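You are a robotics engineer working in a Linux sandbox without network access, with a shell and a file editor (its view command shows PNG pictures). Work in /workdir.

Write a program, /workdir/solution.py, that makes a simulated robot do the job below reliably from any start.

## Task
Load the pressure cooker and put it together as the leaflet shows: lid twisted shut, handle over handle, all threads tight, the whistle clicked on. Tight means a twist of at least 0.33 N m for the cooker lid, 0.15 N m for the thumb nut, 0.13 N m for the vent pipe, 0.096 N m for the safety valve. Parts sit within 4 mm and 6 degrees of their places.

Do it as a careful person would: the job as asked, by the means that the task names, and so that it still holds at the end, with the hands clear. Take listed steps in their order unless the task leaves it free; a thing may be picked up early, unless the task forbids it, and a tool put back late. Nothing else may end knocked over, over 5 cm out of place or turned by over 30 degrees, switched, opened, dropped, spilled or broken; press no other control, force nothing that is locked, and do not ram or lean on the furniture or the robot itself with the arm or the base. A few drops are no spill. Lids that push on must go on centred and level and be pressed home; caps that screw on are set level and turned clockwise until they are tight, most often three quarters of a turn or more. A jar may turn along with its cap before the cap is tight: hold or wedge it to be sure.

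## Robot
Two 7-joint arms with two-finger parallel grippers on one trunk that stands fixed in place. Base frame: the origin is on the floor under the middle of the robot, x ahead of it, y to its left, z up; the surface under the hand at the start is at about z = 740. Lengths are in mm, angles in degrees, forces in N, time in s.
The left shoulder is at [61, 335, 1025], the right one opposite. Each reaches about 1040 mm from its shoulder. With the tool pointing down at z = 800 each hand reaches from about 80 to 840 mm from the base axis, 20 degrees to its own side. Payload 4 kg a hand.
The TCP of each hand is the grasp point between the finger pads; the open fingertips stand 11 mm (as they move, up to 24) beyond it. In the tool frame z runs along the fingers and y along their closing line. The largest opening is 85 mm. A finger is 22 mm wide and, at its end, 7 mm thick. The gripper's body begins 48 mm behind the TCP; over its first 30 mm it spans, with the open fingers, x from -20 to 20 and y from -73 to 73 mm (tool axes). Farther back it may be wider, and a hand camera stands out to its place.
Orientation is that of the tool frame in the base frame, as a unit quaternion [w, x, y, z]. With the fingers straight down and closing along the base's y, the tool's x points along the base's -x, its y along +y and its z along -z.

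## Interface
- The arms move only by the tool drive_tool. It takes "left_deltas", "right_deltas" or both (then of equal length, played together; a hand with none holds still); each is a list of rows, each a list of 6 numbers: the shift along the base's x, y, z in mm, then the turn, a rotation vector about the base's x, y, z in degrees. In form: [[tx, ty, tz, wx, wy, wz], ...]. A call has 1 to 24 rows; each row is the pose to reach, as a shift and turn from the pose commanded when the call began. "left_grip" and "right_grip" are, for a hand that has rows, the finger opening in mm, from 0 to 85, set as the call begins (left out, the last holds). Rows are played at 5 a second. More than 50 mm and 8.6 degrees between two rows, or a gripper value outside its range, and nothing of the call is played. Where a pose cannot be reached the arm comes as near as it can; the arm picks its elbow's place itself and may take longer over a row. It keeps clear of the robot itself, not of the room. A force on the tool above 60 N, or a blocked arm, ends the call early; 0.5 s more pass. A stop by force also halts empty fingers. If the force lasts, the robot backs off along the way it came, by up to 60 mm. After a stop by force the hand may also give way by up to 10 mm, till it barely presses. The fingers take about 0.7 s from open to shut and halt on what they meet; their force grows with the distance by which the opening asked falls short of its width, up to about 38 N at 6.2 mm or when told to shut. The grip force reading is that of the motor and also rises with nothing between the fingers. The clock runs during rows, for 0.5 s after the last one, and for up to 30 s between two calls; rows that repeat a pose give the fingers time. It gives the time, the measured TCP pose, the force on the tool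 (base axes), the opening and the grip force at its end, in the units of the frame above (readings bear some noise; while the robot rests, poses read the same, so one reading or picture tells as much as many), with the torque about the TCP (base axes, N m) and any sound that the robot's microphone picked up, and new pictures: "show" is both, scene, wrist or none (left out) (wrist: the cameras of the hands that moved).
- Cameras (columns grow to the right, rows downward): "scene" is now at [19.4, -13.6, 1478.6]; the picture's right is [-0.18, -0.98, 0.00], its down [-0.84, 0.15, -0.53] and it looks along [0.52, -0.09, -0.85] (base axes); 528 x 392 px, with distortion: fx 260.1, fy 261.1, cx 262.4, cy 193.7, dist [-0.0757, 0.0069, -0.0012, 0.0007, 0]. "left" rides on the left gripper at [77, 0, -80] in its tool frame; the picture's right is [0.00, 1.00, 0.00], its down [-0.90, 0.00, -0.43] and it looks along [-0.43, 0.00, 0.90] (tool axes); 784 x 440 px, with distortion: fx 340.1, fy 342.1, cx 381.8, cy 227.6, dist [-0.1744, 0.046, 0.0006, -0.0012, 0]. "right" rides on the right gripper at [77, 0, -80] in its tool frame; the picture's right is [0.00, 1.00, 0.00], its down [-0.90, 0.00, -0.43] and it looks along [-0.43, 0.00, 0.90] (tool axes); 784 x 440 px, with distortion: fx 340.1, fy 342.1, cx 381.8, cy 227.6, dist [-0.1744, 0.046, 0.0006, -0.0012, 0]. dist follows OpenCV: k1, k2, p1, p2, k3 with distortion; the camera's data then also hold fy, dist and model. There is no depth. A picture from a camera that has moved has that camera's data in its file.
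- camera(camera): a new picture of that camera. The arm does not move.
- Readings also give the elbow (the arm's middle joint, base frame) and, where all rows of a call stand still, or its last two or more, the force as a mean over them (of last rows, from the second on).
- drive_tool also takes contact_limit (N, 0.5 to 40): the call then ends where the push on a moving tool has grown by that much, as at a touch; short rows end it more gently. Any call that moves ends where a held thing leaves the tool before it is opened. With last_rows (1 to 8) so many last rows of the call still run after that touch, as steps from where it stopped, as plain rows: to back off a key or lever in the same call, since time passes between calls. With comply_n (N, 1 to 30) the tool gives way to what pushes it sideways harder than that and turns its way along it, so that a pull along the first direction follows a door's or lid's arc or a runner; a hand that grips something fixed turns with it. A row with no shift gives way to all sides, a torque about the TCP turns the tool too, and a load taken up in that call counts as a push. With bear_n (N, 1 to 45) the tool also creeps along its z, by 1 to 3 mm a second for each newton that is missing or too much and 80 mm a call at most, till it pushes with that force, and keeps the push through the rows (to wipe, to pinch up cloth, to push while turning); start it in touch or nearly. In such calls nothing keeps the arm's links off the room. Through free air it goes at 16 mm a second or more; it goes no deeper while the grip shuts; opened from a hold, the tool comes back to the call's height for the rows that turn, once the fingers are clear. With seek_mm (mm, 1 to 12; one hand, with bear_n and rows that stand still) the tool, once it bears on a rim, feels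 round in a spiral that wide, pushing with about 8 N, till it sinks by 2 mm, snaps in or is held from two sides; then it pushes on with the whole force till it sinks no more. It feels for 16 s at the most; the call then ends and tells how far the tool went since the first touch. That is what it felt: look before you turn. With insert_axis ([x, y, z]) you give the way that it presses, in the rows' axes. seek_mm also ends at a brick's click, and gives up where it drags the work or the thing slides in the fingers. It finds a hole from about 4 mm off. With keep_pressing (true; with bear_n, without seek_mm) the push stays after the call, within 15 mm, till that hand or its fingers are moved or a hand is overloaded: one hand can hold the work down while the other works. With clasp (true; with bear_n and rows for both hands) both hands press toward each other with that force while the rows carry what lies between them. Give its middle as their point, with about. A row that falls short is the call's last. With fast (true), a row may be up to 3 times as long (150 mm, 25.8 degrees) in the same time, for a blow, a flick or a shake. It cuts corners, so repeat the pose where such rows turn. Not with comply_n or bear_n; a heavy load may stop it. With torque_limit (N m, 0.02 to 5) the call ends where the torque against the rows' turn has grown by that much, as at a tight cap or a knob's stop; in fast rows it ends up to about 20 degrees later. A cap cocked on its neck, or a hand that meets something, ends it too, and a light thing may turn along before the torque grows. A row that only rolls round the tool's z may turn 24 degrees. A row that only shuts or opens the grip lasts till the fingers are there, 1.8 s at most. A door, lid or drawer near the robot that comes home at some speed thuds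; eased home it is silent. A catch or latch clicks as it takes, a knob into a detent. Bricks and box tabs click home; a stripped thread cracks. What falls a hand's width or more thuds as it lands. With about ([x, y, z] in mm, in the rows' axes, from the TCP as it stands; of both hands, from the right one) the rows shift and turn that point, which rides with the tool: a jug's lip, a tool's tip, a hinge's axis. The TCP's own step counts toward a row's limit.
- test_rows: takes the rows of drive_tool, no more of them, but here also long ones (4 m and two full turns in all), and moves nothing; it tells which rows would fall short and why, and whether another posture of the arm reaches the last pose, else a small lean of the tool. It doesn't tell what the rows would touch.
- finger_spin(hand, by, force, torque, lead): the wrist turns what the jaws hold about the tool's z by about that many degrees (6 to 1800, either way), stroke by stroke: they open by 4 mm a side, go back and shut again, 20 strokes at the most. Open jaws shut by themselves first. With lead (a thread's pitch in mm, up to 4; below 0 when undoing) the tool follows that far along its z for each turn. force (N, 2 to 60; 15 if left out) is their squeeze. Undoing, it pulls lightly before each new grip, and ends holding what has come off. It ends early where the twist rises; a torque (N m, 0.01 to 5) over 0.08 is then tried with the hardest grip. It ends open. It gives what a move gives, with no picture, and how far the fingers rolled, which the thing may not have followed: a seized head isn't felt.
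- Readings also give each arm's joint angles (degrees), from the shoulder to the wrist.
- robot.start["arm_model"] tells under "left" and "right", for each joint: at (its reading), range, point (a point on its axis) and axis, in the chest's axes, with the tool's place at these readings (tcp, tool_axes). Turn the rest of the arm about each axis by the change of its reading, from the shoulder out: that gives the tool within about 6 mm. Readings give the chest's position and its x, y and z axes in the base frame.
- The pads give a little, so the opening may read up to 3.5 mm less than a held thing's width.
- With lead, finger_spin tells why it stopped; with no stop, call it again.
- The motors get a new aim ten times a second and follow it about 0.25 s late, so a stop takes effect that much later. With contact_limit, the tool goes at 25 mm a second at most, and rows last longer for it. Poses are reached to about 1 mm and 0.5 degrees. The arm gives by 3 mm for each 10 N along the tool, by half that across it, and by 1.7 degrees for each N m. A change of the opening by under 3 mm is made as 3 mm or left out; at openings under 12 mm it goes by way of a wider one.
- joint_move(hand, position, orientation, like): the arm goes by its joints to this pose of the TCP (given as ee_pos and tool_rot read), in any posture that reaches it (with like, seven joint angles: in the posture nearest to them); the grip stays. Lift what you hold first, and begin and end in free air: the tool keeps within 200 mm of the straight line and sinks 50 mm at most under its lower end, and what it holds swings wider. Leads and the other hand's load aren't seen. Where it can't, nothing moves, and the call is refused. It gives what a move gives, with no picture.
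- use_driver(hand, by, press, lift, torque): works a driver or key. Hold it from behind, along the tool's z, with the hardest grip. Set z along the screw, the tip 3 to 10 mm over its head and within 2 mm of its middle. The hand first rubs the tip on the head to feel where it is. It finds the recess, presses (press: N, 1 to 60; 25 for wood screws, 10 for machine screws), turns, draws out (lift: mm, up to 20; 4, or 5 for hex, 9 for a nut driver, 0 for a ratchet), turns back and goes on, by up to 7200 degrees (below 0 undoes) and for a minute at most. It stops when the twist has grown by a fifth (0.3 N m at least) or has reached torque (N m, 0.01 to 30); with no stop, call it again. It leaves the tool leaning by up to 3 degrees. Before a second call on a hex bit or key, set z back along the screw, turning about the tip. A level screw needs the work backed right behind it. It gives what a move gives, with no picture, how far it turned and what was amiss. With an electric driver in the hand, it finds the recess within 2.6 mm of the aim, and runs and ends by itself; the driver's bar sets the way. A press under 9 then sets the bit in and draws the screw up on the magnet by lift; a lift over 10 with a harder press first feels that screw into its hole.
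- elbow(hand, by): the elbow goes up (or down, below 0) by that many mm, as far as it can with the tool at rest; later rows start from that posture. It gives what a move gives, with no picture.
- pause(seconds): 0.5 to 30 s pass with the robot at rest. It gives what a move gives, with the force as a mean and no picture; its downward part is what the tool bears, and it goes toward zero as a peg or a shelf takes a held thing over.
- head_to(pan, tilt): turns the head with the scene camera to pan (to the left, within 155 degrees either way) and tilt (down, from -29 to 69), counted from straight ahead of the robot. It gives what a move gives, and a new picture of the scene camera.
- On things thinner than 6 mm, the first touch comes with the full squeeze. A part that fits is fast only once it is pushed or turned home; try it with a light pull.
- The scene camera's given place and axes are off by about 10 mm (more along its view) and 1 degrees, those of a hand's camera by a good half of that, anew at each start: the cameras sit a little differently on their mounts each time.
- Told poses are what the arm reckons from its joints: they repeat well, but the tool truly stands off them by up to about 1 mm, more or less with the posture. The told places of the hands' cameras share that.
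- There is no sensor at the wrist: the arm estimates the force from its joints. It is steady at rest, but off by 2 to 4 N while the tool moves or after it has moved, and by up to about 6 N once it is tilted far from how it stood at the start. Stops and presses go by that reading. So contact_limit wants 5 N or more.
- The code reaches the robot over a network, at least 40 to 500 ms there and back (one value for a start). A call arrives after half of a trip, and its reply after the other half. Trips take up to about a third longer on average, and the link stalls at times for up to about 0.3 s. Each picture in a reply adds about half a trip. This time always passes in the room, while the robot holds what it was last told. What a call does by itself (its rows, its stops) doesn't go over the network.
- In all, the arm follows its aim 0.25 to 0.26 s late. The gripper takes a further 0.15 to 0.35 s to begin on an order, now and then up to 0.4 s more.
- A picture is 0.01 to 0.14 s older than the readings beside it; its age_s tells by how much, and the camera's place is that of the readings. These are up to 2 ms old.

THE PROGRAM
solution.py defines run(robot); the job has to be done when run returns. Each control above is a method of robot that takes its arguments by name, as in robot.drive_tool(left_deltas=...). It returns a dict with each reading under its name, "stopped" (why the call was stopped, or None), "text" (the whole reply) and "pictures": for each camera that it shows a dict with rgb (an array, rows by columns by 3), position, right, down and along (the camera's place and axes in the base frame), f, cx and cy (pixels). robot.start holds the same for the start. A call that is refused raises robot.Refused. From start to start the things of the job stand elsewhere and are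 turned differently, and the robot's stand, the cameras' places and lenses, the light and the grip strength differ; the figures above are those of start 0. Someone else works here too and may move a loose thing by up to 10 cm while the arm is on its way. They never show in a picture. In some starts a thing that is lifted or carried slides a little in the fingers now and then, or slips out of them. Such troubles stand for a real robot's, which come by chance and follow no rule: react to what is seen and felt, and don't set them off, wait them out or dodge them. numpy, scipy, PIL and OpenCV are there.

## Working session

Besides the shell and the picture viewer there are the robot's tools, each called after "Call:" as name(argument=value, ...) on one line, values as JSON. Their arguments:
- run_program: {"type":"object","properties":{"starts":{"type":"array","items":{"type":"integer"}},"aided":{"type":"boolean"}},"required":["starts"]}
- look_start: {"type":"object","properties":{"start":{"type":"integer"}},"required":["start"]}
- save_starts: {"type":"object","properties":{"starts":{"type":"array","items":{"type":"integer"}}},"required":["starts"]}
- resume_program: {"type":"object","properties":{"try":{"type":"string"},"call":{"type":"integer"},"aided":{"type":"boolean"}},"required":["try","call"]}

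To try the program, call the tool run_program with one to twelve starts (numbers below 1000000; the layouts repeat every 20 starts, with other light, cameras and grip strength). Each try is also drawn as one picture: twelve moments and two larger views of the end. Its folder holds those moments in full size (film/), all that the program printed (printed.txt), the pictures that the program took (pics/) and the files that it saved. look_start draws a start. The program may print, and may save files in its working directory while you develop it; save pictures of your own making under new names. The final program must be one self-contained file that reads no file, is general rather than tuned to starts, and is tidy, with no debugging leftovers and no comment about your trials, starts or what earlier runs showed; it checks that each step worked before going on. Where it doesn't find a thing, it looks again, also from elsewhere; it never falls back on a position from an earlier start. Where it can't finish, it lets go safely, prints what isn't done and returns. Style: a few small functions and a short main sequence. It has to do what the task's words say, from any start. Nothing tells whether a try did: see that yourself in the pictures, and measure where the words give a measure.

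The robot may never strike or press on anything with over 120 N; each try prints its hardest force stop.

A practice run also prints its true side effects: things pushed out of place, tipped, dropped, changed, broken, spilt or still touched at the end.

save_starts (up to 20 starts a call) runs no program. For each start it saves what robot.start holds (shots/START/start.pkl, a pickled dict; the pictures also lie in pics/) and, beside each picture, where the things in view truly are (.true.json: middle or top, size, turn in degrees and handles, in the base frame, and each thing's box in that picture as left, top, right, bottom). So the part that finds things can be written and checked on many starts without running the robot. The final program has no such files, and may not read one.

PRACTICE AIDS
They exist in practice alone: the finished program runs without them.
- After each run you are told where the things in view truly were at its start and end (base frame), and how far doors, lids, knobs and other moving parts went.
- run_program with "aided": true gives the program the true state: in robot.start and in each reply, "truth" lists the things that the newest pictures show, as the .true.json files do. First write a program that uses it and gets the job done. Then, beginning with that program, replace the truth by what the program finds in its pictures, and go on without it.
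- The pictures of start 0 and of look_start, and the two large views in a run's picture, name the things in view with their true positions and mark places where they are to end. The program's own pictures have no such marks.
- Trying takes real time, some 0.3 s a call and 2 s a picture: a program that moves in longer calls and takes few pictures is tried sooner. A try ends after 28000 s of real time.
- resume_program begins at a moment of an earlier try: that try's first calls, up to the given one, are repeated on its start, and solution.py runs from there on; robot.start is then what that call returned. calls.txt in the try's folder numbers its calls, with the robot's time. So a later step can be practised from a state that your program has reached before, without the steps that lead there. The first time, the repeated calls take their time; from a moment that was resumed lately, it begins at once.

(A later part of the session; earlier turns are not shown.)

```bash
cd /workdir/dev; cat p5_arm.py p6_find.py
```

```text
# ---------------------------------------------------------------- moving

def clash(hand, opening, points):
    """How deep the hand reaches into things that stand up to these points; below zero, it is clear of them."""
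    x, y, z = apply(inv(hand), points).T
    boxes = (-11, 11, opening / 2 + 8, -FINGERTIP), (-19, 19, opening / 2 + 27, 15), (-40, 40, 75, 45), (-100, 65, 45, 75)
    return max(np.min([x - x0, x1 - x, half - abs(y), z - low], 0).max() for x0, x1, half, low in boxes)


class Arm:
    def __init__(self, robot, name, pot, things):
        self.robot, self.name, self.pot, self.things = robot, name, pot, things
        self.side = 1 if name == 'left' else -1
        self.shoulder = np.array([61., 335. * self.side, 1025.])
        self.mount, self.heard = np.eye(4), ''
        self.other = self.tray = self.free = self.part = self.held = None
        self.read(robot.start)

    def read(self, reply):
        def get(key):
            return np.array(reply[f'{self.name}_{key}'], float)

        self.pose = pose(*get('ee_pos'))
        self.pose[:3, :3] = Rotation.from_quat(np.roll(get('tool_rot'), -1)).as_matrix() @ FLIP
        self.aim, self.width, self.joints = self.pose, float(get('gripper_width')), get('joint angles')
        self.force, self.torque = get('contact_force'), get('torque')
        self.heard += ' '.join(line for line in reply['text'].split('\n') if line.startswith('heard'))
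        return reply

    def bearing(self, T):
        return heading(T[:3, 3] - self.shoulder)

    def easy_yaw(self, T):
        """The yaw at T that puts the wrist in the middle of its range."""
        return self.bearing(T) + 180

    def overreach(self, T):
        return norm(apply(T, [0, 0, WRIST]) - self.shoulder) - REACH

    def within_reach(self, T):
        back = pose(rz=self.bearing(T))[:3, 0] * -3
        for _ in range(100):
            if self.overreach(T) < -4:
                break
            T = pose(*back) @ T
        return T

    def drive(self, path, grip=None, **options):
        """Plays one row for each pose; tells whether they were played to their end."""
        aim = self.aim
        options[self.name + '_deltas'] = [[*(T - aim)[:3, 3].tolist(), *rotvec(T[:3, :3] @ aim[:3, :3].T).tolist()] for T in path]
        if grip is not None:
            options[self.name + '_grip'] = float(grip)
        reply = self.read(self.robot.drive_tool(**options))
        whole = not reply['stopped'] and 'short by' not in reply['text']
        if whole and norm((path[-1] - self.pose)[:3, 3]) < 4:
            self.aim = path[-1]
        if self.part and (self.width < self.part.width - 3 or 'left the tool' in reply['text']):
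            name, self.part = self.part.name, None
            raise Trouble(f'the {name} slipped from the fingers')
        return whole

    def move(self, *goals, step=45., swing=8., rest=0, **options):
        """Goes in straight lines through the goals, turning the way that the wrist allows."""
        path, start, roll = [], self.aim, self.joints[6]
        for goal in goals:
            spin = wrap(yaw(goal) - yaw(start))
            roll -= self.side * (spin - wrap(self.bearing(goal) - self.bearing(start)))
            if abs(roll) > 190:
                spin, roll = spin + 360 * self.side * np.sign(roll), wrap(roll)
            way, tilt = (goal - start)[:3, 3], lean(goal) - lean(start)
            rows = int(np.ceil(max(1, norm(way) / step, np.hypot(spin, norm(tilt)) / swing)))
            path += [pose(*start[:3, 3] + t * way, *lean(start) + t * tilt) @ pose(rz=yaw(start) + t * spin)
                     for t in np.arange(1, rows + 1) / rows]
            start = goal
        path += [start] * rest
        return all(self.drive(path[i:i + 24], **options) for i in range(0, len(path), 24))

    def go(self, *goals, **options):
        if not self.move(*goals, **options):
            raise Trouble(f'the {self.name} arm did not get where it was sent')

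    def fouls(self, T, opening=85, margin=8):
        """Whether the hand would come too near the pot at T."""
        return self.pot.pose is not None and clash(T, opening, apply(self.pot.pose, self.pot.shape.edges[:, :3])) > -margin

    def travel(self, goal, **options):
        """Goes up, across and down; over everything if the way is long or leads past the pot."""
        def raised(T):
            return self.within_reach(pose(z=max(0, height - T[2, 3])) @ T)

        height, way = min(TRAVEL, max(self.aim[2, 3], goal[2, 3])), apart(self.aim, goal)
        if way > 150 or (way > 20 and not self.part and any(self.fouls(level(T, height), margin=25) for T in (self.aim, goal))):
            height = TRAVEL
        stops = [raised(T) for T in (self.aim, goal) if T[2, 3] < height - 1]
        self.go(*stops, goal, step=30 if self.part else 45, rest=1, **options)

    def settle(self, goal):
        """Goes to the goal and takes out what the arm falls short by."""
        self.travel(goal)
        for _ in range(2):
            if norm((goal - self.pose)[:3, 3]) > .25:
                self.go(pose(*(goal - self.pose)[:3, 3]) @ self.aim)

    def rise(self, by, **options):
        return self.move(self.within_reach(pose(z=by) @ self.aim), step=25, **options)

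    def lower(self, by, force=6, step=2.):
        """Goes down until it touches, by so much at most."""
        return not self.move(pose(z=-by) @ self.aim, step=step, contact_limit=force)

    def grip(self, opening):
        if opening:
            self.part = None
        self.move(self.aim, grip=opening)
        return self.width

    def park(self):
        """Goes out of the way, and back to an easy posture."""
        goal = pose(400, 400 * self.side, 1080, rz=120 * self.side)
        if apart(self.aim, goal) < 3 and abs((self.aim - goal)[2, 3]) < 3:
            return
        if self.aim[2, 3] < TRAVEL:
            self.move(self.within_reach(level(self.aim, TRAVEL)), step=25)
        if self.joints[6] < 0 or abs(self.joints[2]) > 45 or not self.move(goal):
            turn = np.roll(Rotation.from_matrix(goal[:3, :3] @ FLIP).as_quat(), 1)
            with suppress(self.robot.Refused):
                self.read(self.robot.joint_move(hand=self.name, position=goal[:3, 3].tolist(), orientation=turn.tolist(),
                                                like=[-10, 12, 0, 85, 0, 85, 50]))
            self.move(goal)

    def vantage(self, target, distance, facing=None, aside=0., pitch=0.):
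        """A pose from which the camera has the target well in view."""
        facing = self.easy_yaw(target) if facing is None else facing
        out = pose(rz=self.bearing(target))[:3, 1]
        sight = np.array([.3, aside, -.95])
        for away in range(0, 41, 4):
            T = pose(*target[:3, 3], *-away * out) @ pose(rz=facing) @ pose(ry=-pitch) @ pose(*-distance * sight / norm(sight) - CAMERA)
            if self.overreach(T) < -8:
                break
        return self.within_reach(T)

    def look(self, place=None, **options):
        """Takes a picture, from place if one is given, and measures anew how a held part lies in the hand."""
        if place is not None:
            self.travel(place, **options)
        view = View(self.robot.camera(camera=self.name)['pictures'][self.name], self.mount)
        view.hide_fingers(self.pose, self.width)
        if self.part:
            self.held = refit(view, self.part.shape.in_hand, self.pose, self.held)
            view.hide_shape(self.part.shape, self.pose @ self.held, 5)
        return view


# ---------------------------------------------------------------- finding and picking

class Part:
    """A thing of the job: its look, its grips (hand poses in its own frame) and where it was last seen.

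    looks holds the ways in which it may lie now; mistaken holds places where something else was taken for it.
    """

    def __init__(self, name, shape, opening, width, grips, floor=TRAY):
        self.name, self.shape, self.opening, self.width, self.grips, self.floor = name, shape, opening, width, grips, floor
        self.upright, self.pose, self.looks, self.tried, self.mistaken = shape, None, [], [], []


def around(step, y, z, first=0):
    return [pose(rz=a) @ pose(0, y, z) for a in range(first, first + 360, step)]


def others(arm, part):
    return [thing for thing in (arm.pot, *arm.things) if thing is not part and thing.pose is not None]


def spot(arm, view, part, near, radius):
    """The part's pose within radius of near, if the view shows it there; notes how it lies."""
    for other in others(arm, part):
        if near[2, 3] < TRAY + 11:
            view.hide_shape(other.shape, other.pose)
    fits = []
    for shape in part.looks or [part.shape]:
        T, score = view.search(shape, level(near, facing=0), radius)
        score *= 1.3 if len(shape.tips) == 1 else 1
        for turn in (0, -2.5, 2.5) if shape.period == 360 else (0,):
            if score > .45:
                found, met = refine([view], shape, T @ pose(rz=turn))
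                fits.append((score + .3 * met, shape, found))
    if fits:
        _, part.shape, T = max(fits, key=lambda fit: fit[0])
        return T


def survey(arm, parts):
    """Looks over the arm's side of the table until all of the parts have been seen."""
    middle = arm.pot.pose if arm.pot.pose is not None else pose(500)
    for x, y, z, facing in ((0, 190, 1120, 90), (0, 400, 1050, 90), (60, 230, 1080, 180), (-40, 0, 1100, 90), (-120, 300, 1080, 180)):
        if all(part.pose is not None for part in parts):
            break
        place = pose(middle[0, 3] + x, middle[1, 3] + y * arm.side, z, rz=facing * arm.side)
        view = arm.look(arm.within_reach(place), grip=85)
        for part in parts:
            if part.pose is None:
                for T in part.mistaken:
                    view.hide_shape(part.shape, T)
                part.pose = spot(arm, view, part, level(place, part.floor) @ pose(60), 340)


def find_tray(arm, parts):
    """Finds the parts on the arm's side, and the tray on which most of them lie."""
    survey(arm, parts)
    seen = [part.pose[:2, 3] for part in parts if part.pose is not None]
    if not seen:
        raise Failure('the tray is not to be seen')
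    near = pose(*np.mean(seen, 0), TABLE)
    view = arm.look(arm.within_reach(level(near, 1120, 90 * arm.side) @ pose(-110)))
    T = max((view.search(TRAY_RIM, near @ pose(rz=a), 110) for a in range(-90, 90, 2)), key=lambda fit: fit[1])[0]
    arm.tray = refine([view], TRAY_RIM, T)[0]


def ground(arm, T):
    """The height of the tray or the table under T."""
    trays = [tray for tray in (arm.tray, arm.other.tray) if tray is not None]
    return TRAY if any((abs(inv(tray) @ T)[:2, 3] < TRAY_RIM.edges[:, :2].max(0)).all() for tray in trays) else TABLE


def side_on(arm, T):
    """The yaw, from T's, that has the camera at T's side and is the easier on the wrist."""
    return 90 * np.sign(wrap(arm.easy_yaw(T) - yaw(T)))


def close_look(arm, part, aside=-.3):
    top, facing = part.pose @ pose(z=part.shape.top), None
    if part.shape.size > 100:
        top, facing, aside = top @ pose(25), yaw(top) + side_on(arm, top), aside / 3
    places = [arm.vantage(top, more + 170 + min(1.5 * part.shape.size, 80), facing, aside) for more in (0, 50, 100, 150)]
    return arm.look(next((place for place in places if not arm.fouls(place)), places[-1]), grip=85)


def locate(arm, part):
    """Finds the part where it was last seen, or near there, or anywhere; gives the view that shows it."""
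    for attempt in range(6):
        survey(arm, [part])
        if part.pose is None:
            break
        last, view = part.pose, close_look(arm, part, .3 if attempt % 2 else -.3)
        T = spot(arm, view, part, last, 15)
        if T is not None and view.met(part.shape, T) > .5:
            part.pose = T
            return view
        part.pose = spot(arm, view, part, level(last, part.floor), 140)
        if attempt > 1:
            part.pose = None
            part.mistaken.append(last)
    part.mistaken.clear()
    raise Elsewhere(f'the {part.name} is not to be seen')


def choose_grip(arm, part):
    """The grip that is easy on the wrist, clear of other things and has not failed yet.

    Where something is in the way, a washer is taken from another side, and another small part by its top alone.
    """
    def cost(grip):
        hand = level(part.pose @ grip)
        return (abs(wrap(yaw(hand) - arm.easy_yaw(hand))) + 30 * max(0, clash(hand, part.opening, points) + 8)
                + 20 * max(0, arm.overreach(hand)) + sum(150 for facing in part.tried if abs(wrap(yaw(hand) - facing, 180)) < 25))

    points = np.vstack([apply(arm.tray, TRAY_RIM.edges[:, :3]),
                        *(apply(thing.pose, thing.shape.edges[:, :3]) for thing in others(arm, part))])
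    grips = around(180, 0, 26.3) if len(part.shape.tips) == 1 else part.grips
    spare = around(15, 0, 22) if part.shape is WASHER else [pose(z=6.5) @ grip for grip in grips if part.upright in FALLEN]
    usual, unusual = min(grips, key=cost), min(spare or grips, key=cost)
    return usual if cost(usual) < cost(unusual) + (130 if part.shape is WASHER else 50) else unusual


def measure(arm, views, part):
    """Fixes the part's pose from two views; a level part is taken to stand on the nearest known surface."""
    seen = [part.pose, views[1].search(part.shape, part.pose, 10)[0]]
    T, met = refine(views, part.shape, part.pose, (5, 5, 5, *part.shape.sway, 5), reaches=(6, 6, 3, 2), seen=seen)
    floor = part.floor if part.floor > TRAY and T[2, 3] > TRAY + 4 else ground(arm, T)
    if norm(lean(T)) < 2.5 and abs(T[2, 3] - floor) < 3:
        T, met = refine(views, part.shape, level(T, floor))
    if met < .4:
        raise Trouble(f'the {part.name} is not where it was')
    part.pose = T


def drag_clear(arm, handle, hand):
    """Draws the handle sideways off the tray's rim, under the shut fingertips."""
    inward = np.sign((inv(handle.pose) @ arm.tray)[1, 3]) * handle.pose[:3, 1]
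    way = inward if ground(arm, handle.pose) == TRAY else -inward
    arm.travel(level(hand, handle.pose[2, 3] + HANDLE.top + FINGERTIP + 10), grip=0)
    arm.lower(18, force=5)
    arm.drive([pose(*d * way[:2]) @ arm.aim for d in np.r_[0, 0, 0, 0, 4:25:4]], bear_n=8)


def pick(arm, part):
    view = locate(arm, part)
    grip = choose_grip(arm, part)
    if arm.overreach(level(part.pose @ grip)) > 0:
        raise Elsewhere(f'the {part.name} is out of reach')
    if part.looks and arm.fouls(level(part.pose @ grip), part.opening, -5):
        raise Trouble(f'the {part.name} lies too near the pot')
    above = level(part.pose @ grip, part.pose[2, 3] + part.shape.top + 55 + min(part.shape.size / 2, 50))
    measure(arm, [view, arm.look(arm.within_reach(above), grip=part.opening)], part)
    goal = level(part.pose @ grip)
    if part.shape is HANDLE and clash(goal, part.opening, apply(arm.tray, TRAY_RIM.edges[:, :3])) > 0:
        drag_clear(arm, part, goal)
        raise Trouble("the handle lay against the tray's rim")
    arm.settle(arm.within_reach(pose(z=part.shape.top + 4 + FINGERTIP - grip[2, 3]) @ goal))
    if not arm.move(pose(*(goal - arm.pose)[:3, 3]) @ arm.aim, step=4, contact_limit=6):
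        short = (arm.pose - goal)[2, 3]
        if short > (6 if part.upright in FALLEN else 4):
            part.tried.append(yaw(goal))
            raise Trouble(f'the fingers met something at the {part.name}')
        arm.rise(2.5 if part.upright in FALLEN else 1)
    if abs(arm.grip(0) - part.width) > 3:
        part.tried.append(yaw(goal))
        arm.grip(part.opening)
        raise Trouble(f'the {part.name} was not gripped')
    arm.part, arm.held = part, inv(level(goal, arm.pose[2, 3])) @ part.pose


def put_down(arm, place):
    """Sets what the hand holds down at this place."""
    part, goal = arm.part, place @ inv(arm.held)
    arm.travel(arm.within_reach(pose(z=30) @ goal))
    arm.move(pose(z=-12) @ goal, step=3, contact_limit=5)
    part.pose = place
    arm.grip(part.opening)
    arm.rise(60)


def quarter_turn(arm, waist):
    """Turns the part at the free place so that its x side comes up, taking it with the hand laid far over."""
    low, pivot = arm.free @ pose(-1.5, ry=66) @ pose(-11, 0, FINGERTIP), arm.free @ pose(z=waist)
    arm.travel(pose(z=45) @ low, grip=44)
    arm.settle(pose(z=6) @ low)
    arm.lower(10, step=1.5)
    arm.rise(1)
    arm.grip(0)
    turned = pivot @ pose(ry=-88) @ inv(pivot) @ arm.pose
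    arm.go(pose(z=30) @ arm.aim, pose(z=30) @ turned, step=15)
    arm.go(pose(z=16 - waist) @ turned, step=5)
    arm.lower(12, step=1.5)
    arm.grip(38)
    arm.rise(45)


def fetch(arm, part):
    """Picks and lifts the part; one that has fallen over or is held too high is first stood on the free place."""
    for _ in range(3):
        pick(arm, part)
        arm.rise(40)
        if part.upright not in FALLEN or (not part.shape.tips and (arm.held @ part.grips[0])[2, 3] > -2.5):
            return
        put_down(arm, arm.free @ pose(rz=yaw(arm.held) - wrap(yaw(arm.held), part.shape.period or 1)))
        for waist in part.shape.tips:
            quarter_turn(arm, waist)
    raise Trouble(f'the {part.name} does not stand up')
```

```bash
cd /workdir/dev; cat p1_geo.py p2_shapes.py p3_vis.py p4_cal.py
```

```text
"""Loads a pressure cooker and puts it together with two arms and their hand cameras.

Poses are 4x4 matrices in the base frame (mm, degrees). A part's frame lies in the middle of its
bottom. A hand's frame lies at its TCP, with z up when the fingers point down, y along the closing
line and the camera on the -x side.
"""
from contextlib import suppress

import cv2
import numpy as np
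from numpy.linalg import inv, norm
from scipy.ndimage import gaussian_filter1d
from scipy.spatial.transform import Rotation

TABLE, TRAY, TRAVEL = 740., 744., 990.
REACH, WRIST, FINGERTIP = 726., 309.5, 23.5
CAMERA = np.array([-77., 0., 80.])
FLIP = np.diag([-1., 1., -1.])


class Failure(Exception):
    """The job cannot go on."""


class Trouble(Failure):
    """A step went wrong, but may be tried again."""


class Elsewhere(Trouble):
    """A part is out of this arm's sight or reach."""


# ---------------------------------------------------------------- geometry

def pose(x=0., y=0., z=0., rx=0., ry=0., rz=0.):
    T = np.eye(4)
    T[:3, :3], T[:3, 3] = cv2.Rodrigues(np.radians([rx, ry, rz]))[0], (x, y, z)
    return T


def apply(T, points):
    return np.asarray(points, float) @ T[:3, :3].T + T[:3, 3]


def rotvec(R):
    return Rotation.from_matrix(R).as_rotvec(degrees=True)


def heading(v):
    return np.degrees(np.arctan2(v[1], v[0]))


def wrap(angle, period=360.):
    return (angle + period / 2) % period - period / 2


def lean(T):
    """The turn about a level axis that takes the vertical to T's z."""
    axis = np.cross([0, 0, 1], T[:3, 2])
    return axis / (norm(axis) + 1e-12) * np.degrees(np.arccos(np.clip(T[2, 2], -1, 1)))


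def yaw(T):
    return heading(pose(0, 0, 0, *-lean(T))[:3, :3] @ T[:3, 0])


def level(T, z=None, facing=None):
    """T set upright, at another height or heading if these are given."""
    return pose(T[0, 3], T[1, 3], T[2, 3] if z is None else z, rz=yaw(T) if facing is None else facing)


def apart(A, B):
    return norm(A[:2, 3] - B[:2, 3])


# ---------------------------------------------------------------- what the parts look like
# An edge is a row of point, tangent and the side from which it shows (zero: from any side).

def ring(r, z, side=0, at=(0, 0)):
    a = np.linspace(0, 2 * np.pi, int(14 + r), endpoint=False)
    c, s, o = np.cos(a), np.sin(a), 0 * a
    return np.c_[r * c + at[0], r * s + at[1], o + z, -s, c, o, side * c, side * s, o]


def outline(corners, z, side=0, gap=4.):
    """The edges along a chain of corners that runs counter-clockwise."""
    rows = []
    for a, b in zip(np.array(corners[:-1], float), np.array(corners[1:], float)):
        n = max(3, int(norm(b - a) / gap))
        tx, ty = (b - a) / norm(b - a)
        rows += [[*(a + (b - a) * (i + .5) / n), z, tx, ty, 0, side * ty, -side * tx, 0] for i in range(n)]
    return np.array(rows)


def bar(x0, x1, half, z, side=0):
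    return outline([(x0, -half), (x1, -half), (x1, half), (x0, half), (x0, -half)], z, side)


def hexagon(z, side=0):
    return outline([11.5 * np.array([np.cos(a), np.sin(a)]) for a in np.radians(range(0, 361, 60))], z, side)


def moved(T, edges):
    return np.c_[apply(T, edges[:, :3]), edges[:, 3:6] @ T[:3, :3].T, edges[:, 6:] @ T[:3, :3].T]


class Shape:
    """Edges, thin bright rims, and patches (colour, points that have it, points that have not).

    A shape that is not round repeats after period degrees and has a round core to be found by first.
    sway tells by about how many degrees it may lie tilted about its x and its y; in_hand is its look between the fingers.
    For a part that has fallen over, tips holds the height of its waist before each quarter turn that stands it up.
    """

    def __init__(self, edges, *patches, rims=(), period=0, core=None, sway=(3, 3), in_hand=None, tips=()):
        self.edges, self.patches, self.period, self.core = np.vstack([*rims, *edges]), patches, period, core or self
        self.in_hand, self.tips = in_hand or self, tips
        self.is_rim = np.arange(len(self.edges)) < sum(map(len, rims))
        r, angle = norm(self.edges[:, :2], axis=1), heading(self.edges.T)
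        self.size, self.top = r.max(), self.edges[:, 2].max()
        self.sway = sway if self.size > 20 else (.1, .1)
        pieces = [r < 92, r > 92] if r.min() < 76 else [abs(wrap(angle - a)) < 13 for a in range(0, 360, 20)]
        self.hulls = [np.r_[p, p * [1, 1, 0]] for p in (self.edges[piece, :3] for piece in pieces) if len(p)]


RED, YELLOW, DARK, PALE, GREY = range(5)
SKIRT = [ring(89.3, 18.9, -1), ring(75, 18.8), ring(57.1, 27.6)]
BOSS = (-34.4, 35.9)
DOME, BRACKET = [*SKIRT, ring(14, 38.8), ring(12.2, 28.8, 0, BOSS)], bar(42, 128, 11.7, 30.9)
LID_SEAT = pose(z=116.7)
HANDLE_SEAT = LID_SEAT @ pose(104, 0, 31.1)
SPOKES = [moved(pose(rz=a), outline([(50, 4), (4, 4), (4, 50)], 5)) for a in (0, 90, 180, 270)]
GRIP_BAR = [bar(-64, 88.3, 14.05, 13, -1), bar(-64, 88.3, 14.05, 0, 1)]
HOLES = [(DARK, ring(1, 13, 0, (x, 0)), ring(7, 13, 0, (x, 0))) for x in (0, -50)]
POT_HANDLE = np.vstack([outline([(98, -13), (195, -13), (195, 13), (98, 13)], z, side) for z, side in ((98, -1), (87, 1))])
POT_DARK = DARK, bar(105, 185, 6, 95), outline([(105, -24), (205, -24), (205, 24), (105, 24)], 95)
POT_RIM = [ring(87.2, 125.2, -1), ring(75, 130)]
SEALED_RIM = [ring(86.8, 131, -1), ring(78.6, 131), ring(75, 130)]

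TRAY_RIM = Shape([bar(-158.5, 158.5, 148.5, 12)])
POT = Shape([*POT_RIM, POT_HANDLE], POT_DARK, period=360, core=Shape(POT_RIM))
HANDLE_END = Shape([POT_HANDLE[POT_HANDLE[:, 0] > 140]], POT_DARK)
SEALED_POT = Shape([*SEALED_RIM, POT_HANDLE], POT_DARK, period=360, core=Shape(SEALED_RIM))
TRIVET = Shape(SPOKES, rims=[ring(53.7, 17)], period=90, core=Shape([ring(53.7, 17)]),
               in_hand=Shape([*SPOKES, ring(54.7, 16.3, -1), ring(52.6, 18.5, 1), ring(54.8, 2, 1)]))
PAN = Shape([ring(55.8, 42.2, -1), ring(54.3, 43.8, 1), ring(55.1, 5.5, 1)])
DAL = Shape([], (YELLOW, ring(35, 26), ring(64, 42)), rims=[ring(54.7, 43.3)], in_hand=PAN)
RICE = Shape([], (PALE, ring(35, 26), ring(64, 42)), (GREY, ring(35, 26), ring(64, 42)), rims=[ring(54.7, 43)], in_hand=PAN)
COVER = Shape([ring(55.4, 7.3), ring(10.7, 25)], (PALE, ring(40, 7), ring(64, 7)))
GASKET = Shape([ring(86.5, 6, -1), ring(86.5, .5, 1), ring(78.5, 6, 1), ring(78.5, .5, -1)],
               (DARK, ring(82.6, 4), np.r_[ring(72, 4), ring(94, 4)]))
LID = Shape([*DOME, BRACKET], period=360, core=Shape(SKIRT))
SHUT_RIM = Shape([moved(LID_SEAT, edges) for edges in SKIRT])
SHUT_POT = Shape([moved(LID_SEAT, edges) for edges in (*DOME, BRACKET)], period=360, core=SHUT_RIM)
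HANDLED_POT = Shape([*(moved(LID_SEAT, edges) for edges in DOME), *(moved(HANDLE_SEAT, edges) for edges in GRIP_BAR)],
                    period=360, core=SHUT_RIM)
HANDLE = Shape([*GRIP_BAR, ring(3.4, 13), ring(3.4, 13, 0, (-50, 0))], *HOLES, period=360,
               core=Shape([ring(3.4, 13)], HOLES[0]), sway=(.3, 3))
NUT_FACE = (YELLOW, ring(8, 12), ring(18, 6)), (DARK, ring(1, 13), ring(8, 12))
NUT = Shape([ring(11.8, 13.2, -1), ring(11.8, 4, 1), ring(3, 13.2)], *NUT_FACE)
WASHER = Shape([ring(12, 2.9, -1), ring(12, 1.2, 1), ring(4.35, 2.9, 1)], (RED, ring(8, 2.9), np.r_[ring(16, 2), ring(1, 2)]))
VALVE_CAP = RED, np.r_[ring(1, 15.5), ring(5, 15.5)], ring(12, 12)
VALVE_BODY = YELLOW, ring(9, 11), ring(17, 6)
VALVE = Shape([hexagon(12.6, -1), hexagon(.6, 1), ring(7.7, 16, -1)], VALVE_CAP, VALVE_BODY, period=60,
              core=Shape([ring(7.7, 16)], VALVE_CAP, VALVE_BODY))
VENT_BODY = GREY, np.r_[ring(7, 12), ring(2, 30)], ring(18, 4)
VENT = Shape([hexagon(12.8), hexagon(0, 1), ring(3.7, 32.4)], VENT_BODY, period=60,
             core=Shape([ring(10.4, 12.8), ring(3.7, 32.4)], VENT_BODY))
WHISTLE = Shape([ring(10.5, 32, -1), ring(13, 1.5, 1), ring(11.6, 23.5, 1)], (DARK, np.r_[ring(2, 33), ring(8, 33)], ring(19, 28)))

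# Small parts that have fallen over. On its side, a part has its top toward x and its frame under its waist.
WAIST = 8.5


def on_side(drums, *patches):
    """A part made of drums (radius, from, to), with the streaks of light along them; the first drum bears it."""
    height, edges = drums[0][0], []
    for r, start, end in drums:
        edges += [ring(r - .5, z, 1) for z in (start, end) if r > 5]
        for z in np.arange(start + 2, end - 1, 1.5 if r < 5 else 3.5):
            edges.append(ring(r, z, 1)[::3])
            edges[-1][:, 3:6] = 0, 0, 1
    core = Shape([ring(.1, height)], (patches[0][0], ring(4, 2 * height), ring(28, height)))
    return Shape([moved(pose(-WAIST, 0, height, ry=90), rows) for rows in edges], *patches,
                 period=360, core=core, sway=(.1, .1), tips=(height,))


VALVE_FOOT = YELLOW, ring(8, 16), ring(19, 10)
FALLEN = {
    NUT: [on_side([(11.8, 4, 13.2), (6.5, 0, 4)], (YELLOW, np.r_[bar(-3, 3, 9, 18), bar(-7, -6, 4, 15)], bar(-13, 9, 15, 12))),
          Shape([ring(11.8, 9.2, -1), ring(11.8, 0, 1), ring(6.5, 13.2), ring(3.5, 13.2)], *NUT_FACE, tips=(4.7, 11.8))],
    VALVE: [on_side([(10.5, .6, 12.6), (7.7, 12.6, 16)], (YELLOW, bar(-6, 2, 8, 16), bar(-13, 12, 15, 10)),
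                    (RED, bar(5.5, 6.5, 4, 16), bar(-6, 2, 5, 20))),
            Shape([hexagon(16, -1), hexagon(3.4, 1), ring(4.5, 16)], VALVE_FOOT, period=60,
                  core=Shape([ring(4.5, 16)], VALVE_FOOT), tips=(7.5, 10.5))],
    VENT: [on_side([(10.5, 0, 12.8), (3.7, 15, 32.4)], (GREY, bar(-6, 2, 5, 20), bar(-16, 30, 17, 10)),
                   *((GREY, bar(9, 21, 1, 13), outline([(10, y), (28, y)], 10)) for y in (-8, 8)))],
    WHISTLE: [on_side([(13, 0, 23.5), (10.5, 23.5, 32)], (GREY, bar(-5, 11, 5, 25), bar(-17, 33, 20, 13)),
                      (DARK, bar(17, 23, 8, 17), bar(10, 30, 15, 17))),
              Shape([ring(13, 34), ring(4.7, 34)], (PALE, ring(9, 34), np.r_[ring(1, 34), ring(18, 34)]), tips=(25.5, 13))]}

# ---------------------------------------------------------------- seeing

FLAT = 5, 5, .02, .02, .02, 5


class View:
    """A picture from a hand's camera; mount corrects the told place of the camera."""

    def __init__(self, picture, mount):
        self.lens, self.told = picture, np.eye(4)
        self.told[:3, :3] = Rotation.from_matrix(np.c_[picture['right'], picture['down'], picture['along']]).as_matrix()
        self.told[:3, 3] = picture['position']
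        self.pose = self.told @ mount
        rgb = cv2.GaussianBlur(picture['rgb'].astype(np.float32), (0, 0), .7) + 4
        self.image = np.sqrt(rgb / 255)
        self.free = np.zeros(rgb.shape[:2], np.uint8)
        self.free[6:-6, 6:-6] = 1
        (r, g, b), top, low = cv2.split(rgb), rgb.max(2), rgb.min(2)
        self.colours = np.array([np.clip((r - np.maximum(g, b)) / top, .2, .5) / .25,
                                 np.clip((np.minimum(r, g) - b) / top, .05, .4) / .25,
                                 -np.log(top) / .5, np.log(low) / .4, -np.clip((top - low) / top, .05, .3) / .1])
        gx, gy = (cv2.Sobel(self.image, -1, *d, scale=1 / 8) for d in ((1, 0), (0, 1)))
        self.grain = np.dstack([(gx * gx - gy * gy).sum(2), (2 * gx * gy).sum(2)])
        self.grain /= (gx * gx + gy * gy).sum(2)[..., None] + .012 ** 2

    def local(self, points):
        return (points - self.pose[:3, 3]) @ self.pose[:3, :3]

    def pixels(self, local):
        depth = np.maximum(local[..., 2], 20)
        x, y = local[..., 0] / depth, local[..., 1] / depth
        k1, k2, p1, p2, k3 = map(float, self.lens['dist'])
        r = np.minimum(x * x + y * y, 3)
        g = 1 + r * (k1 + r * (k2 + r * k3))
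        return np.stack([self.lens['f'] * (x * g + 2 * p1 * x * y + p2 * (r + 2 * x * x)) + self.lens['cx'],
                         self.lens['fy'] * (y * g + p1 * (r + 2 * y * y) + 2 * p2 * x * y) + self.lens['cy']], -1)

    def project(self, points):
        return self.pixels(self.local(points))

    def scale(self, T):
        return self.lens['f'] / norm(self.local(T[:3, 3]))

    def index(self, uv):
        rows, columns = self.free.shape
        return (uv[..., 1] + .5).clip(0, rows - 1).astype(int), (uv[..., 0] + .5).clip(0, columns - 1).astype(int)

    def hide(self, points, margin=3):
        """Marks what lies behind these points' hull as hidden."""
        hull = cv2.convexHull(self.project(points).round().astype(np.int32))
        cv2.fillConvexPoly(self.free, hull, 0)
        cv2.polylines(self.free, [hull], True, 0, 2 * margin)

    def hide_shape(self, shape, T, margin=3):
        for hull in shape.hulls:
            self.hide(apply(T, hull), margin)

    def hide_fingers(self, hand, width):
        half = width / 2
        tip = 15 * (half / 42.5) ** 2.3 - 23
        for s in (-1, 1):
            self.hide(apply(hand, [(x, s * y, z) for x in (-11, 11) for y in (half, half + 8) for z in (tip, tip + 40)]))
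            self.hide(apply(hand, [(x, s * y, z) for x in (-19, 19)
                                   for y, z in ((half, tip + 38), (half + 27, tip + 38), (10, 55), (75, 55))]))

    def match(self, shape, T, shifts, blur=1.):
        """How well the shape fits at T, shifted by each of the shifts: 0 to 1."""
        shifts = (shifts @ self.pose[:3, :3]).astype(np.float32)[:, None]

        def sample(rows, most):
            rows = moved(T, rows[::1 + len(rows) // most])
            local = self.local(rows[:, :3]).astype(np.float32) + shifts
            at = self.index(self.pixels(local))
            shows = self.free[at] * (-(local * (rows[:, 6:] @ self.pose[:3, :3])).sum(2) >= 0)
            return rows, local, at, shows / np.maximum(shows.sum(1, keepdims=True), .3 * len(rows))

        if getattr(self, 'blur', None) != blur:
            self.blur, self.blurred = blur, cv2.GaussianBlur(self.grain, (0, 0), blur) * np.hypot(1, blur / 1.4)
        rows, local, at, weight = sample(shape.edges, 90)
        t = rows[:, 3:6] @ self.pose[:3, :3]
        u, v = (t[:, i] - t[:, 2] * local[..., i] / local[..., 2] for i in (0, 1))
        grain = self.blurred[at]
        score = (weight * (grain[..., 0] * (v * v - u * u) - grain[..., 1] * 2 * u * v) / (u * u + v * v + 1e-6)).sum(1)
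        score = .2 + .8 * score.clip(0, 1)
        for colour, inside, outside in shape.patches:
            (*_, a, wa), (*_, b, wb) = sample(inside, 24), sample(outside, 24)
            seen = wa.sum(1) * wb.sum(1)
            contrast = (self.colours[colour][a] * wa).sum(1) * wb.sum(1) - (self.colours[colour][b] * wb).sum(1) * wa.sum(1)
            score = score * (.3 + .7 * seen * np.tanh(1.5 * contrast.clip(0)))
        return score

    def search(self, shape, T, radius):
        """The best place of the shape within radius of T, in T's plane, and its score."""
        scale = self.scale(T)
        step = max(np.clip(shape.size / 25, 1.2, 2.5), 1.6 / scale)
        blur = max(1., .6 * step * scale)
        grid = np.mgrid[-radius:radius + .1:step, -radius:radius + .1:step].reshape(2, -1).T
        shifts = grid[norm(grid, axis=1) <= radius] @ T[:3, :2].T
        scores = np.concatenate([self.match(shape.core, T, part, blur) for part in np.array_split(shifts, 1 + len(shifts) // 5000)])
        turns = wrap(np.arange(0, shape.period or 1, np.degrees(1.5 * step / shape.size)), shape.period or 360)
        shifts = shifts[np.argsort(-scores)[:min(len(shifts) // 6 + 1, 1000)]]
        scores = np.array([self.match(shape, T @ pose(rz=a), shifts, blur) for a in turns])
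        i, j = np.unravel_index(scores.argmax(), scores.shape)
        return pose(*shifts[j]) @ T @ pose(rz=turns[i]), scores[i, j]

    def trace(self, shape, T, reach):
        """For the edge points that show: the points, the pixels of the picture's edges near them, normals, weights."""
        edges, rows = shape.edges, moved(T, shape.edges)
        uv = self.project(rows[:, :3])
        keep = (self.free[self.index(uv)] > 0) & (((self.pose[:3, 3] - rows[:, :3]) * rows[:, 6:]).sum(1) >= 0)
        if not keep.any():
            return edges[keep, :3], uv[keep], uv[keep], np.zeros(0)
        rows, uv = rows[keep], uv[keep]
        along = self.project(rows[:, :3] + .1 * rows[:, 3:6]) - uv
        along /= norm(along, axis=1, keepdims=True)
        normal = along[:, ::-1] * [1, -1]
        d = np.arange(-reach - 4, reach + 4.01, .5)
        line = uv[:, None] + d[:, None] * normal[:, None]
        profile = sum(cv2.remap(self.image, (line + k * along[:, None]).astype(np.float32), None, cv2.INTER_CUBIC)
                      for k in (-1.5, 0, 1.5)) / 3
        slope = norm(profile[:, 2:] - profile[:, :-2], axis=2)
        sigma = 1.6 * np.hypot(1, self.scale(T))
        ridge = -3 * sigma * gaussian_filter1d(profile[:, 1:-1].min(2), sigma, order=2)
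        slope = np.where(shape.is_rim[keep, None], ridge, slope)
        before, here, after, d = slope[:, 6:-8], slope[:, 7:-7], slope[:, 8:-6], d[8:-8]
        peaks = here * (here >= before) * (here >= after) * np.exp(-.7 * (d / reach) ** 2)
        best = np.arange(len(uv)), peaks.argmax(1)
        fine = (before - after)[best] / np.minimum((before - 2 * here + after)[best], -1e-6)
        offset = d[best[1]] + .25 * fine.clip(-1, 1)
        return edges[keep, :3], uv + offset[:, None] * normal, normal, (peaks[best] / .03 - .25).clip(0, 1)

    def misses(self, T, points, uv, normal, weight):
        return ((self.project(apply(T, points)) - uv) * normal).sum(1)

    def met(self, shape, T):
        """The share of the shape's edge points that lie on edges of the picture."""
        trace = self.trace(shape, T, 3)
        good = (trace[3] > .2) & (abs(self.misses(T, *trace)) < 1 + .25 * self.scale(T))
        return good.sum() / max(len(good), .25 * len(shape.edges))


def best_turn(views, shape, T, angles):
    """The angle about T's z at which the shape fits the views best."""
    return max(angles, key=lambda a: sum(view.match(shape, T @ pose(rz=a), np.zeros((1, 3)), 1.5)[0] for view in views))


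def solve(errors, weight, x, spread, scale):
    """One robust least squares step: makes errors(x) small while x stays within about spread of zero."""
    e, step = errors(x), 0 * x
    J = np.array([errors(x + .01 * unit) - errors(x - .01 * unit) for unit in np.eye(len(x))]).T / .02
    for _ in range(8):
        w = weight / (1 + ((e + J @ step) / scale) ** 2)
        step = -np.linalg.solve(J.T @ (w[:, None] * J) + np.diag(spread ** -2.), J.T @ (w * e) + x / spread ** 2)
    return x + step


def refine(views, shape, T, spread=FLAT, pivot=None, reaches=(6, 3, 2), seen=None):
    """Fits the shape's edges to the views, from T on; gives the pose and the worst view's share of edges met.

    spread tells how far it may shift along and turn about the axes of pivot (T itself, if none);
    seen holds the pose that each view suggests by itself.
    """
    pivot = T if pivot is None else pivot
    offset, x = inv(pivot) @ T, np.zeros(6)
    for reach in reaches:
        traces = [view.trace(shape, T, reach) for view, T in zip(views, seen or [pivot @ pose(*x) @ offset] * len(views))]
        seen = None
        weight = np.concatenate([trace[3] for trace in traces])

        def errors(x):
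            T = pivot @ pose(*x) @ offset
            return np.concatenate([view.misses(T, *trace) for view, trace in zip(views, traces)])

        x = solve(errors, weight, x, np.array(spread, float), reach / 4)
    T = pivot @ pose(*x) @ offset
    return T, min(view.met(shape, T) for view in views)



def refit(view, shape, hand, held):
    """Measures anew how a part lies in the hand; it may have slid and turned between the pads."""
    pads, T = hand @ pose(z=-18), hand @ held
    if shape.size > 20:
        spread = 2, .3, 1.5, shape.sway[0] / 3, 3, 2
        slides = np.mgrid[-4:5, 0:1, -9:2].reshape(3, -1).T @ hand[:3, :3].T
        turned = [pads @ pose(rx=a, ry=b) @ inv(pads) @ T for a in np.arange(-3, 3.1, .5) * shape.sway[0] for b in range(-9, 10, 3)]
        scores = np.array([view.match(shape, start, slides, 2.5) for start in turned])
        i, j = np.unravel_index(scores.argmax(), scores.shape)
        far = pose(*slides[j]) @ turned[i]
    else:
        spread, far = (2, .2, .05, .05, .1, 2), view.search(shape, T, 10)[0]
    fits = [refine([view], shape, start, spread, pads, reaches)
            for start, reaches in ((T, (5, 3, 2)), (T, (16, 8, 4, 2)), (far, (8, 4, 2)))]
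    T, met = max(fits, key=lambda fit: fit[1] + .08 * (fit is fits[0]))
    return inv(hand) @ T if met > .4 else held


def calibrate(views, T):
    """Finds how the camera truly sits on its hand from views of the pot, which stands near T.

    Gives the mount, the pot's pose and the worst view's share of edges that were met.
    """
    def errors(x):
        for view in views:
            view.pose = view.told @ pose(*x[:6])
        return np.concatenate([view.misses(T @ pose(*x[6:]), *trace) for view, trace in zip(views, traces)])

    x, spread = np.zeros(12), np.array([6, 6, 10, .7, .7, .7, 30, 30, .3, .1, .1, 10])
    for reach in (50, 10, 6, 3, 2):
        if reach > 10:
            found = [max((view.search(POT.core, T @ pose(z=z), reach) for z in range(-24, 25, 6)), key=lambda f: f[1])[0]
                     for view in views]
            traces = [view.trace(POT.core, place, 4) for view, place in zip(views, found)]
        else:
            traces = [view.trace(POT, T @ pose(*x[6:]), reach) for view in views]
        x = solve(errors, np.concatenate([trace[3] for trace in traces]), x, spread, reach / 4)
        errors(x)
        if reach > 10:
            T, x[6:] = level(T @ pose(*x[6:]), TABLE), 0
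            T = T @ pose(rz=best_turn(views, HANDLE_END, T, np.arange(-30, 30, .7)))
    T = T @ pose(*x[6:])
    return pose(*x[:6]), level(T), min(view.met(POT, T) for view in views)
```

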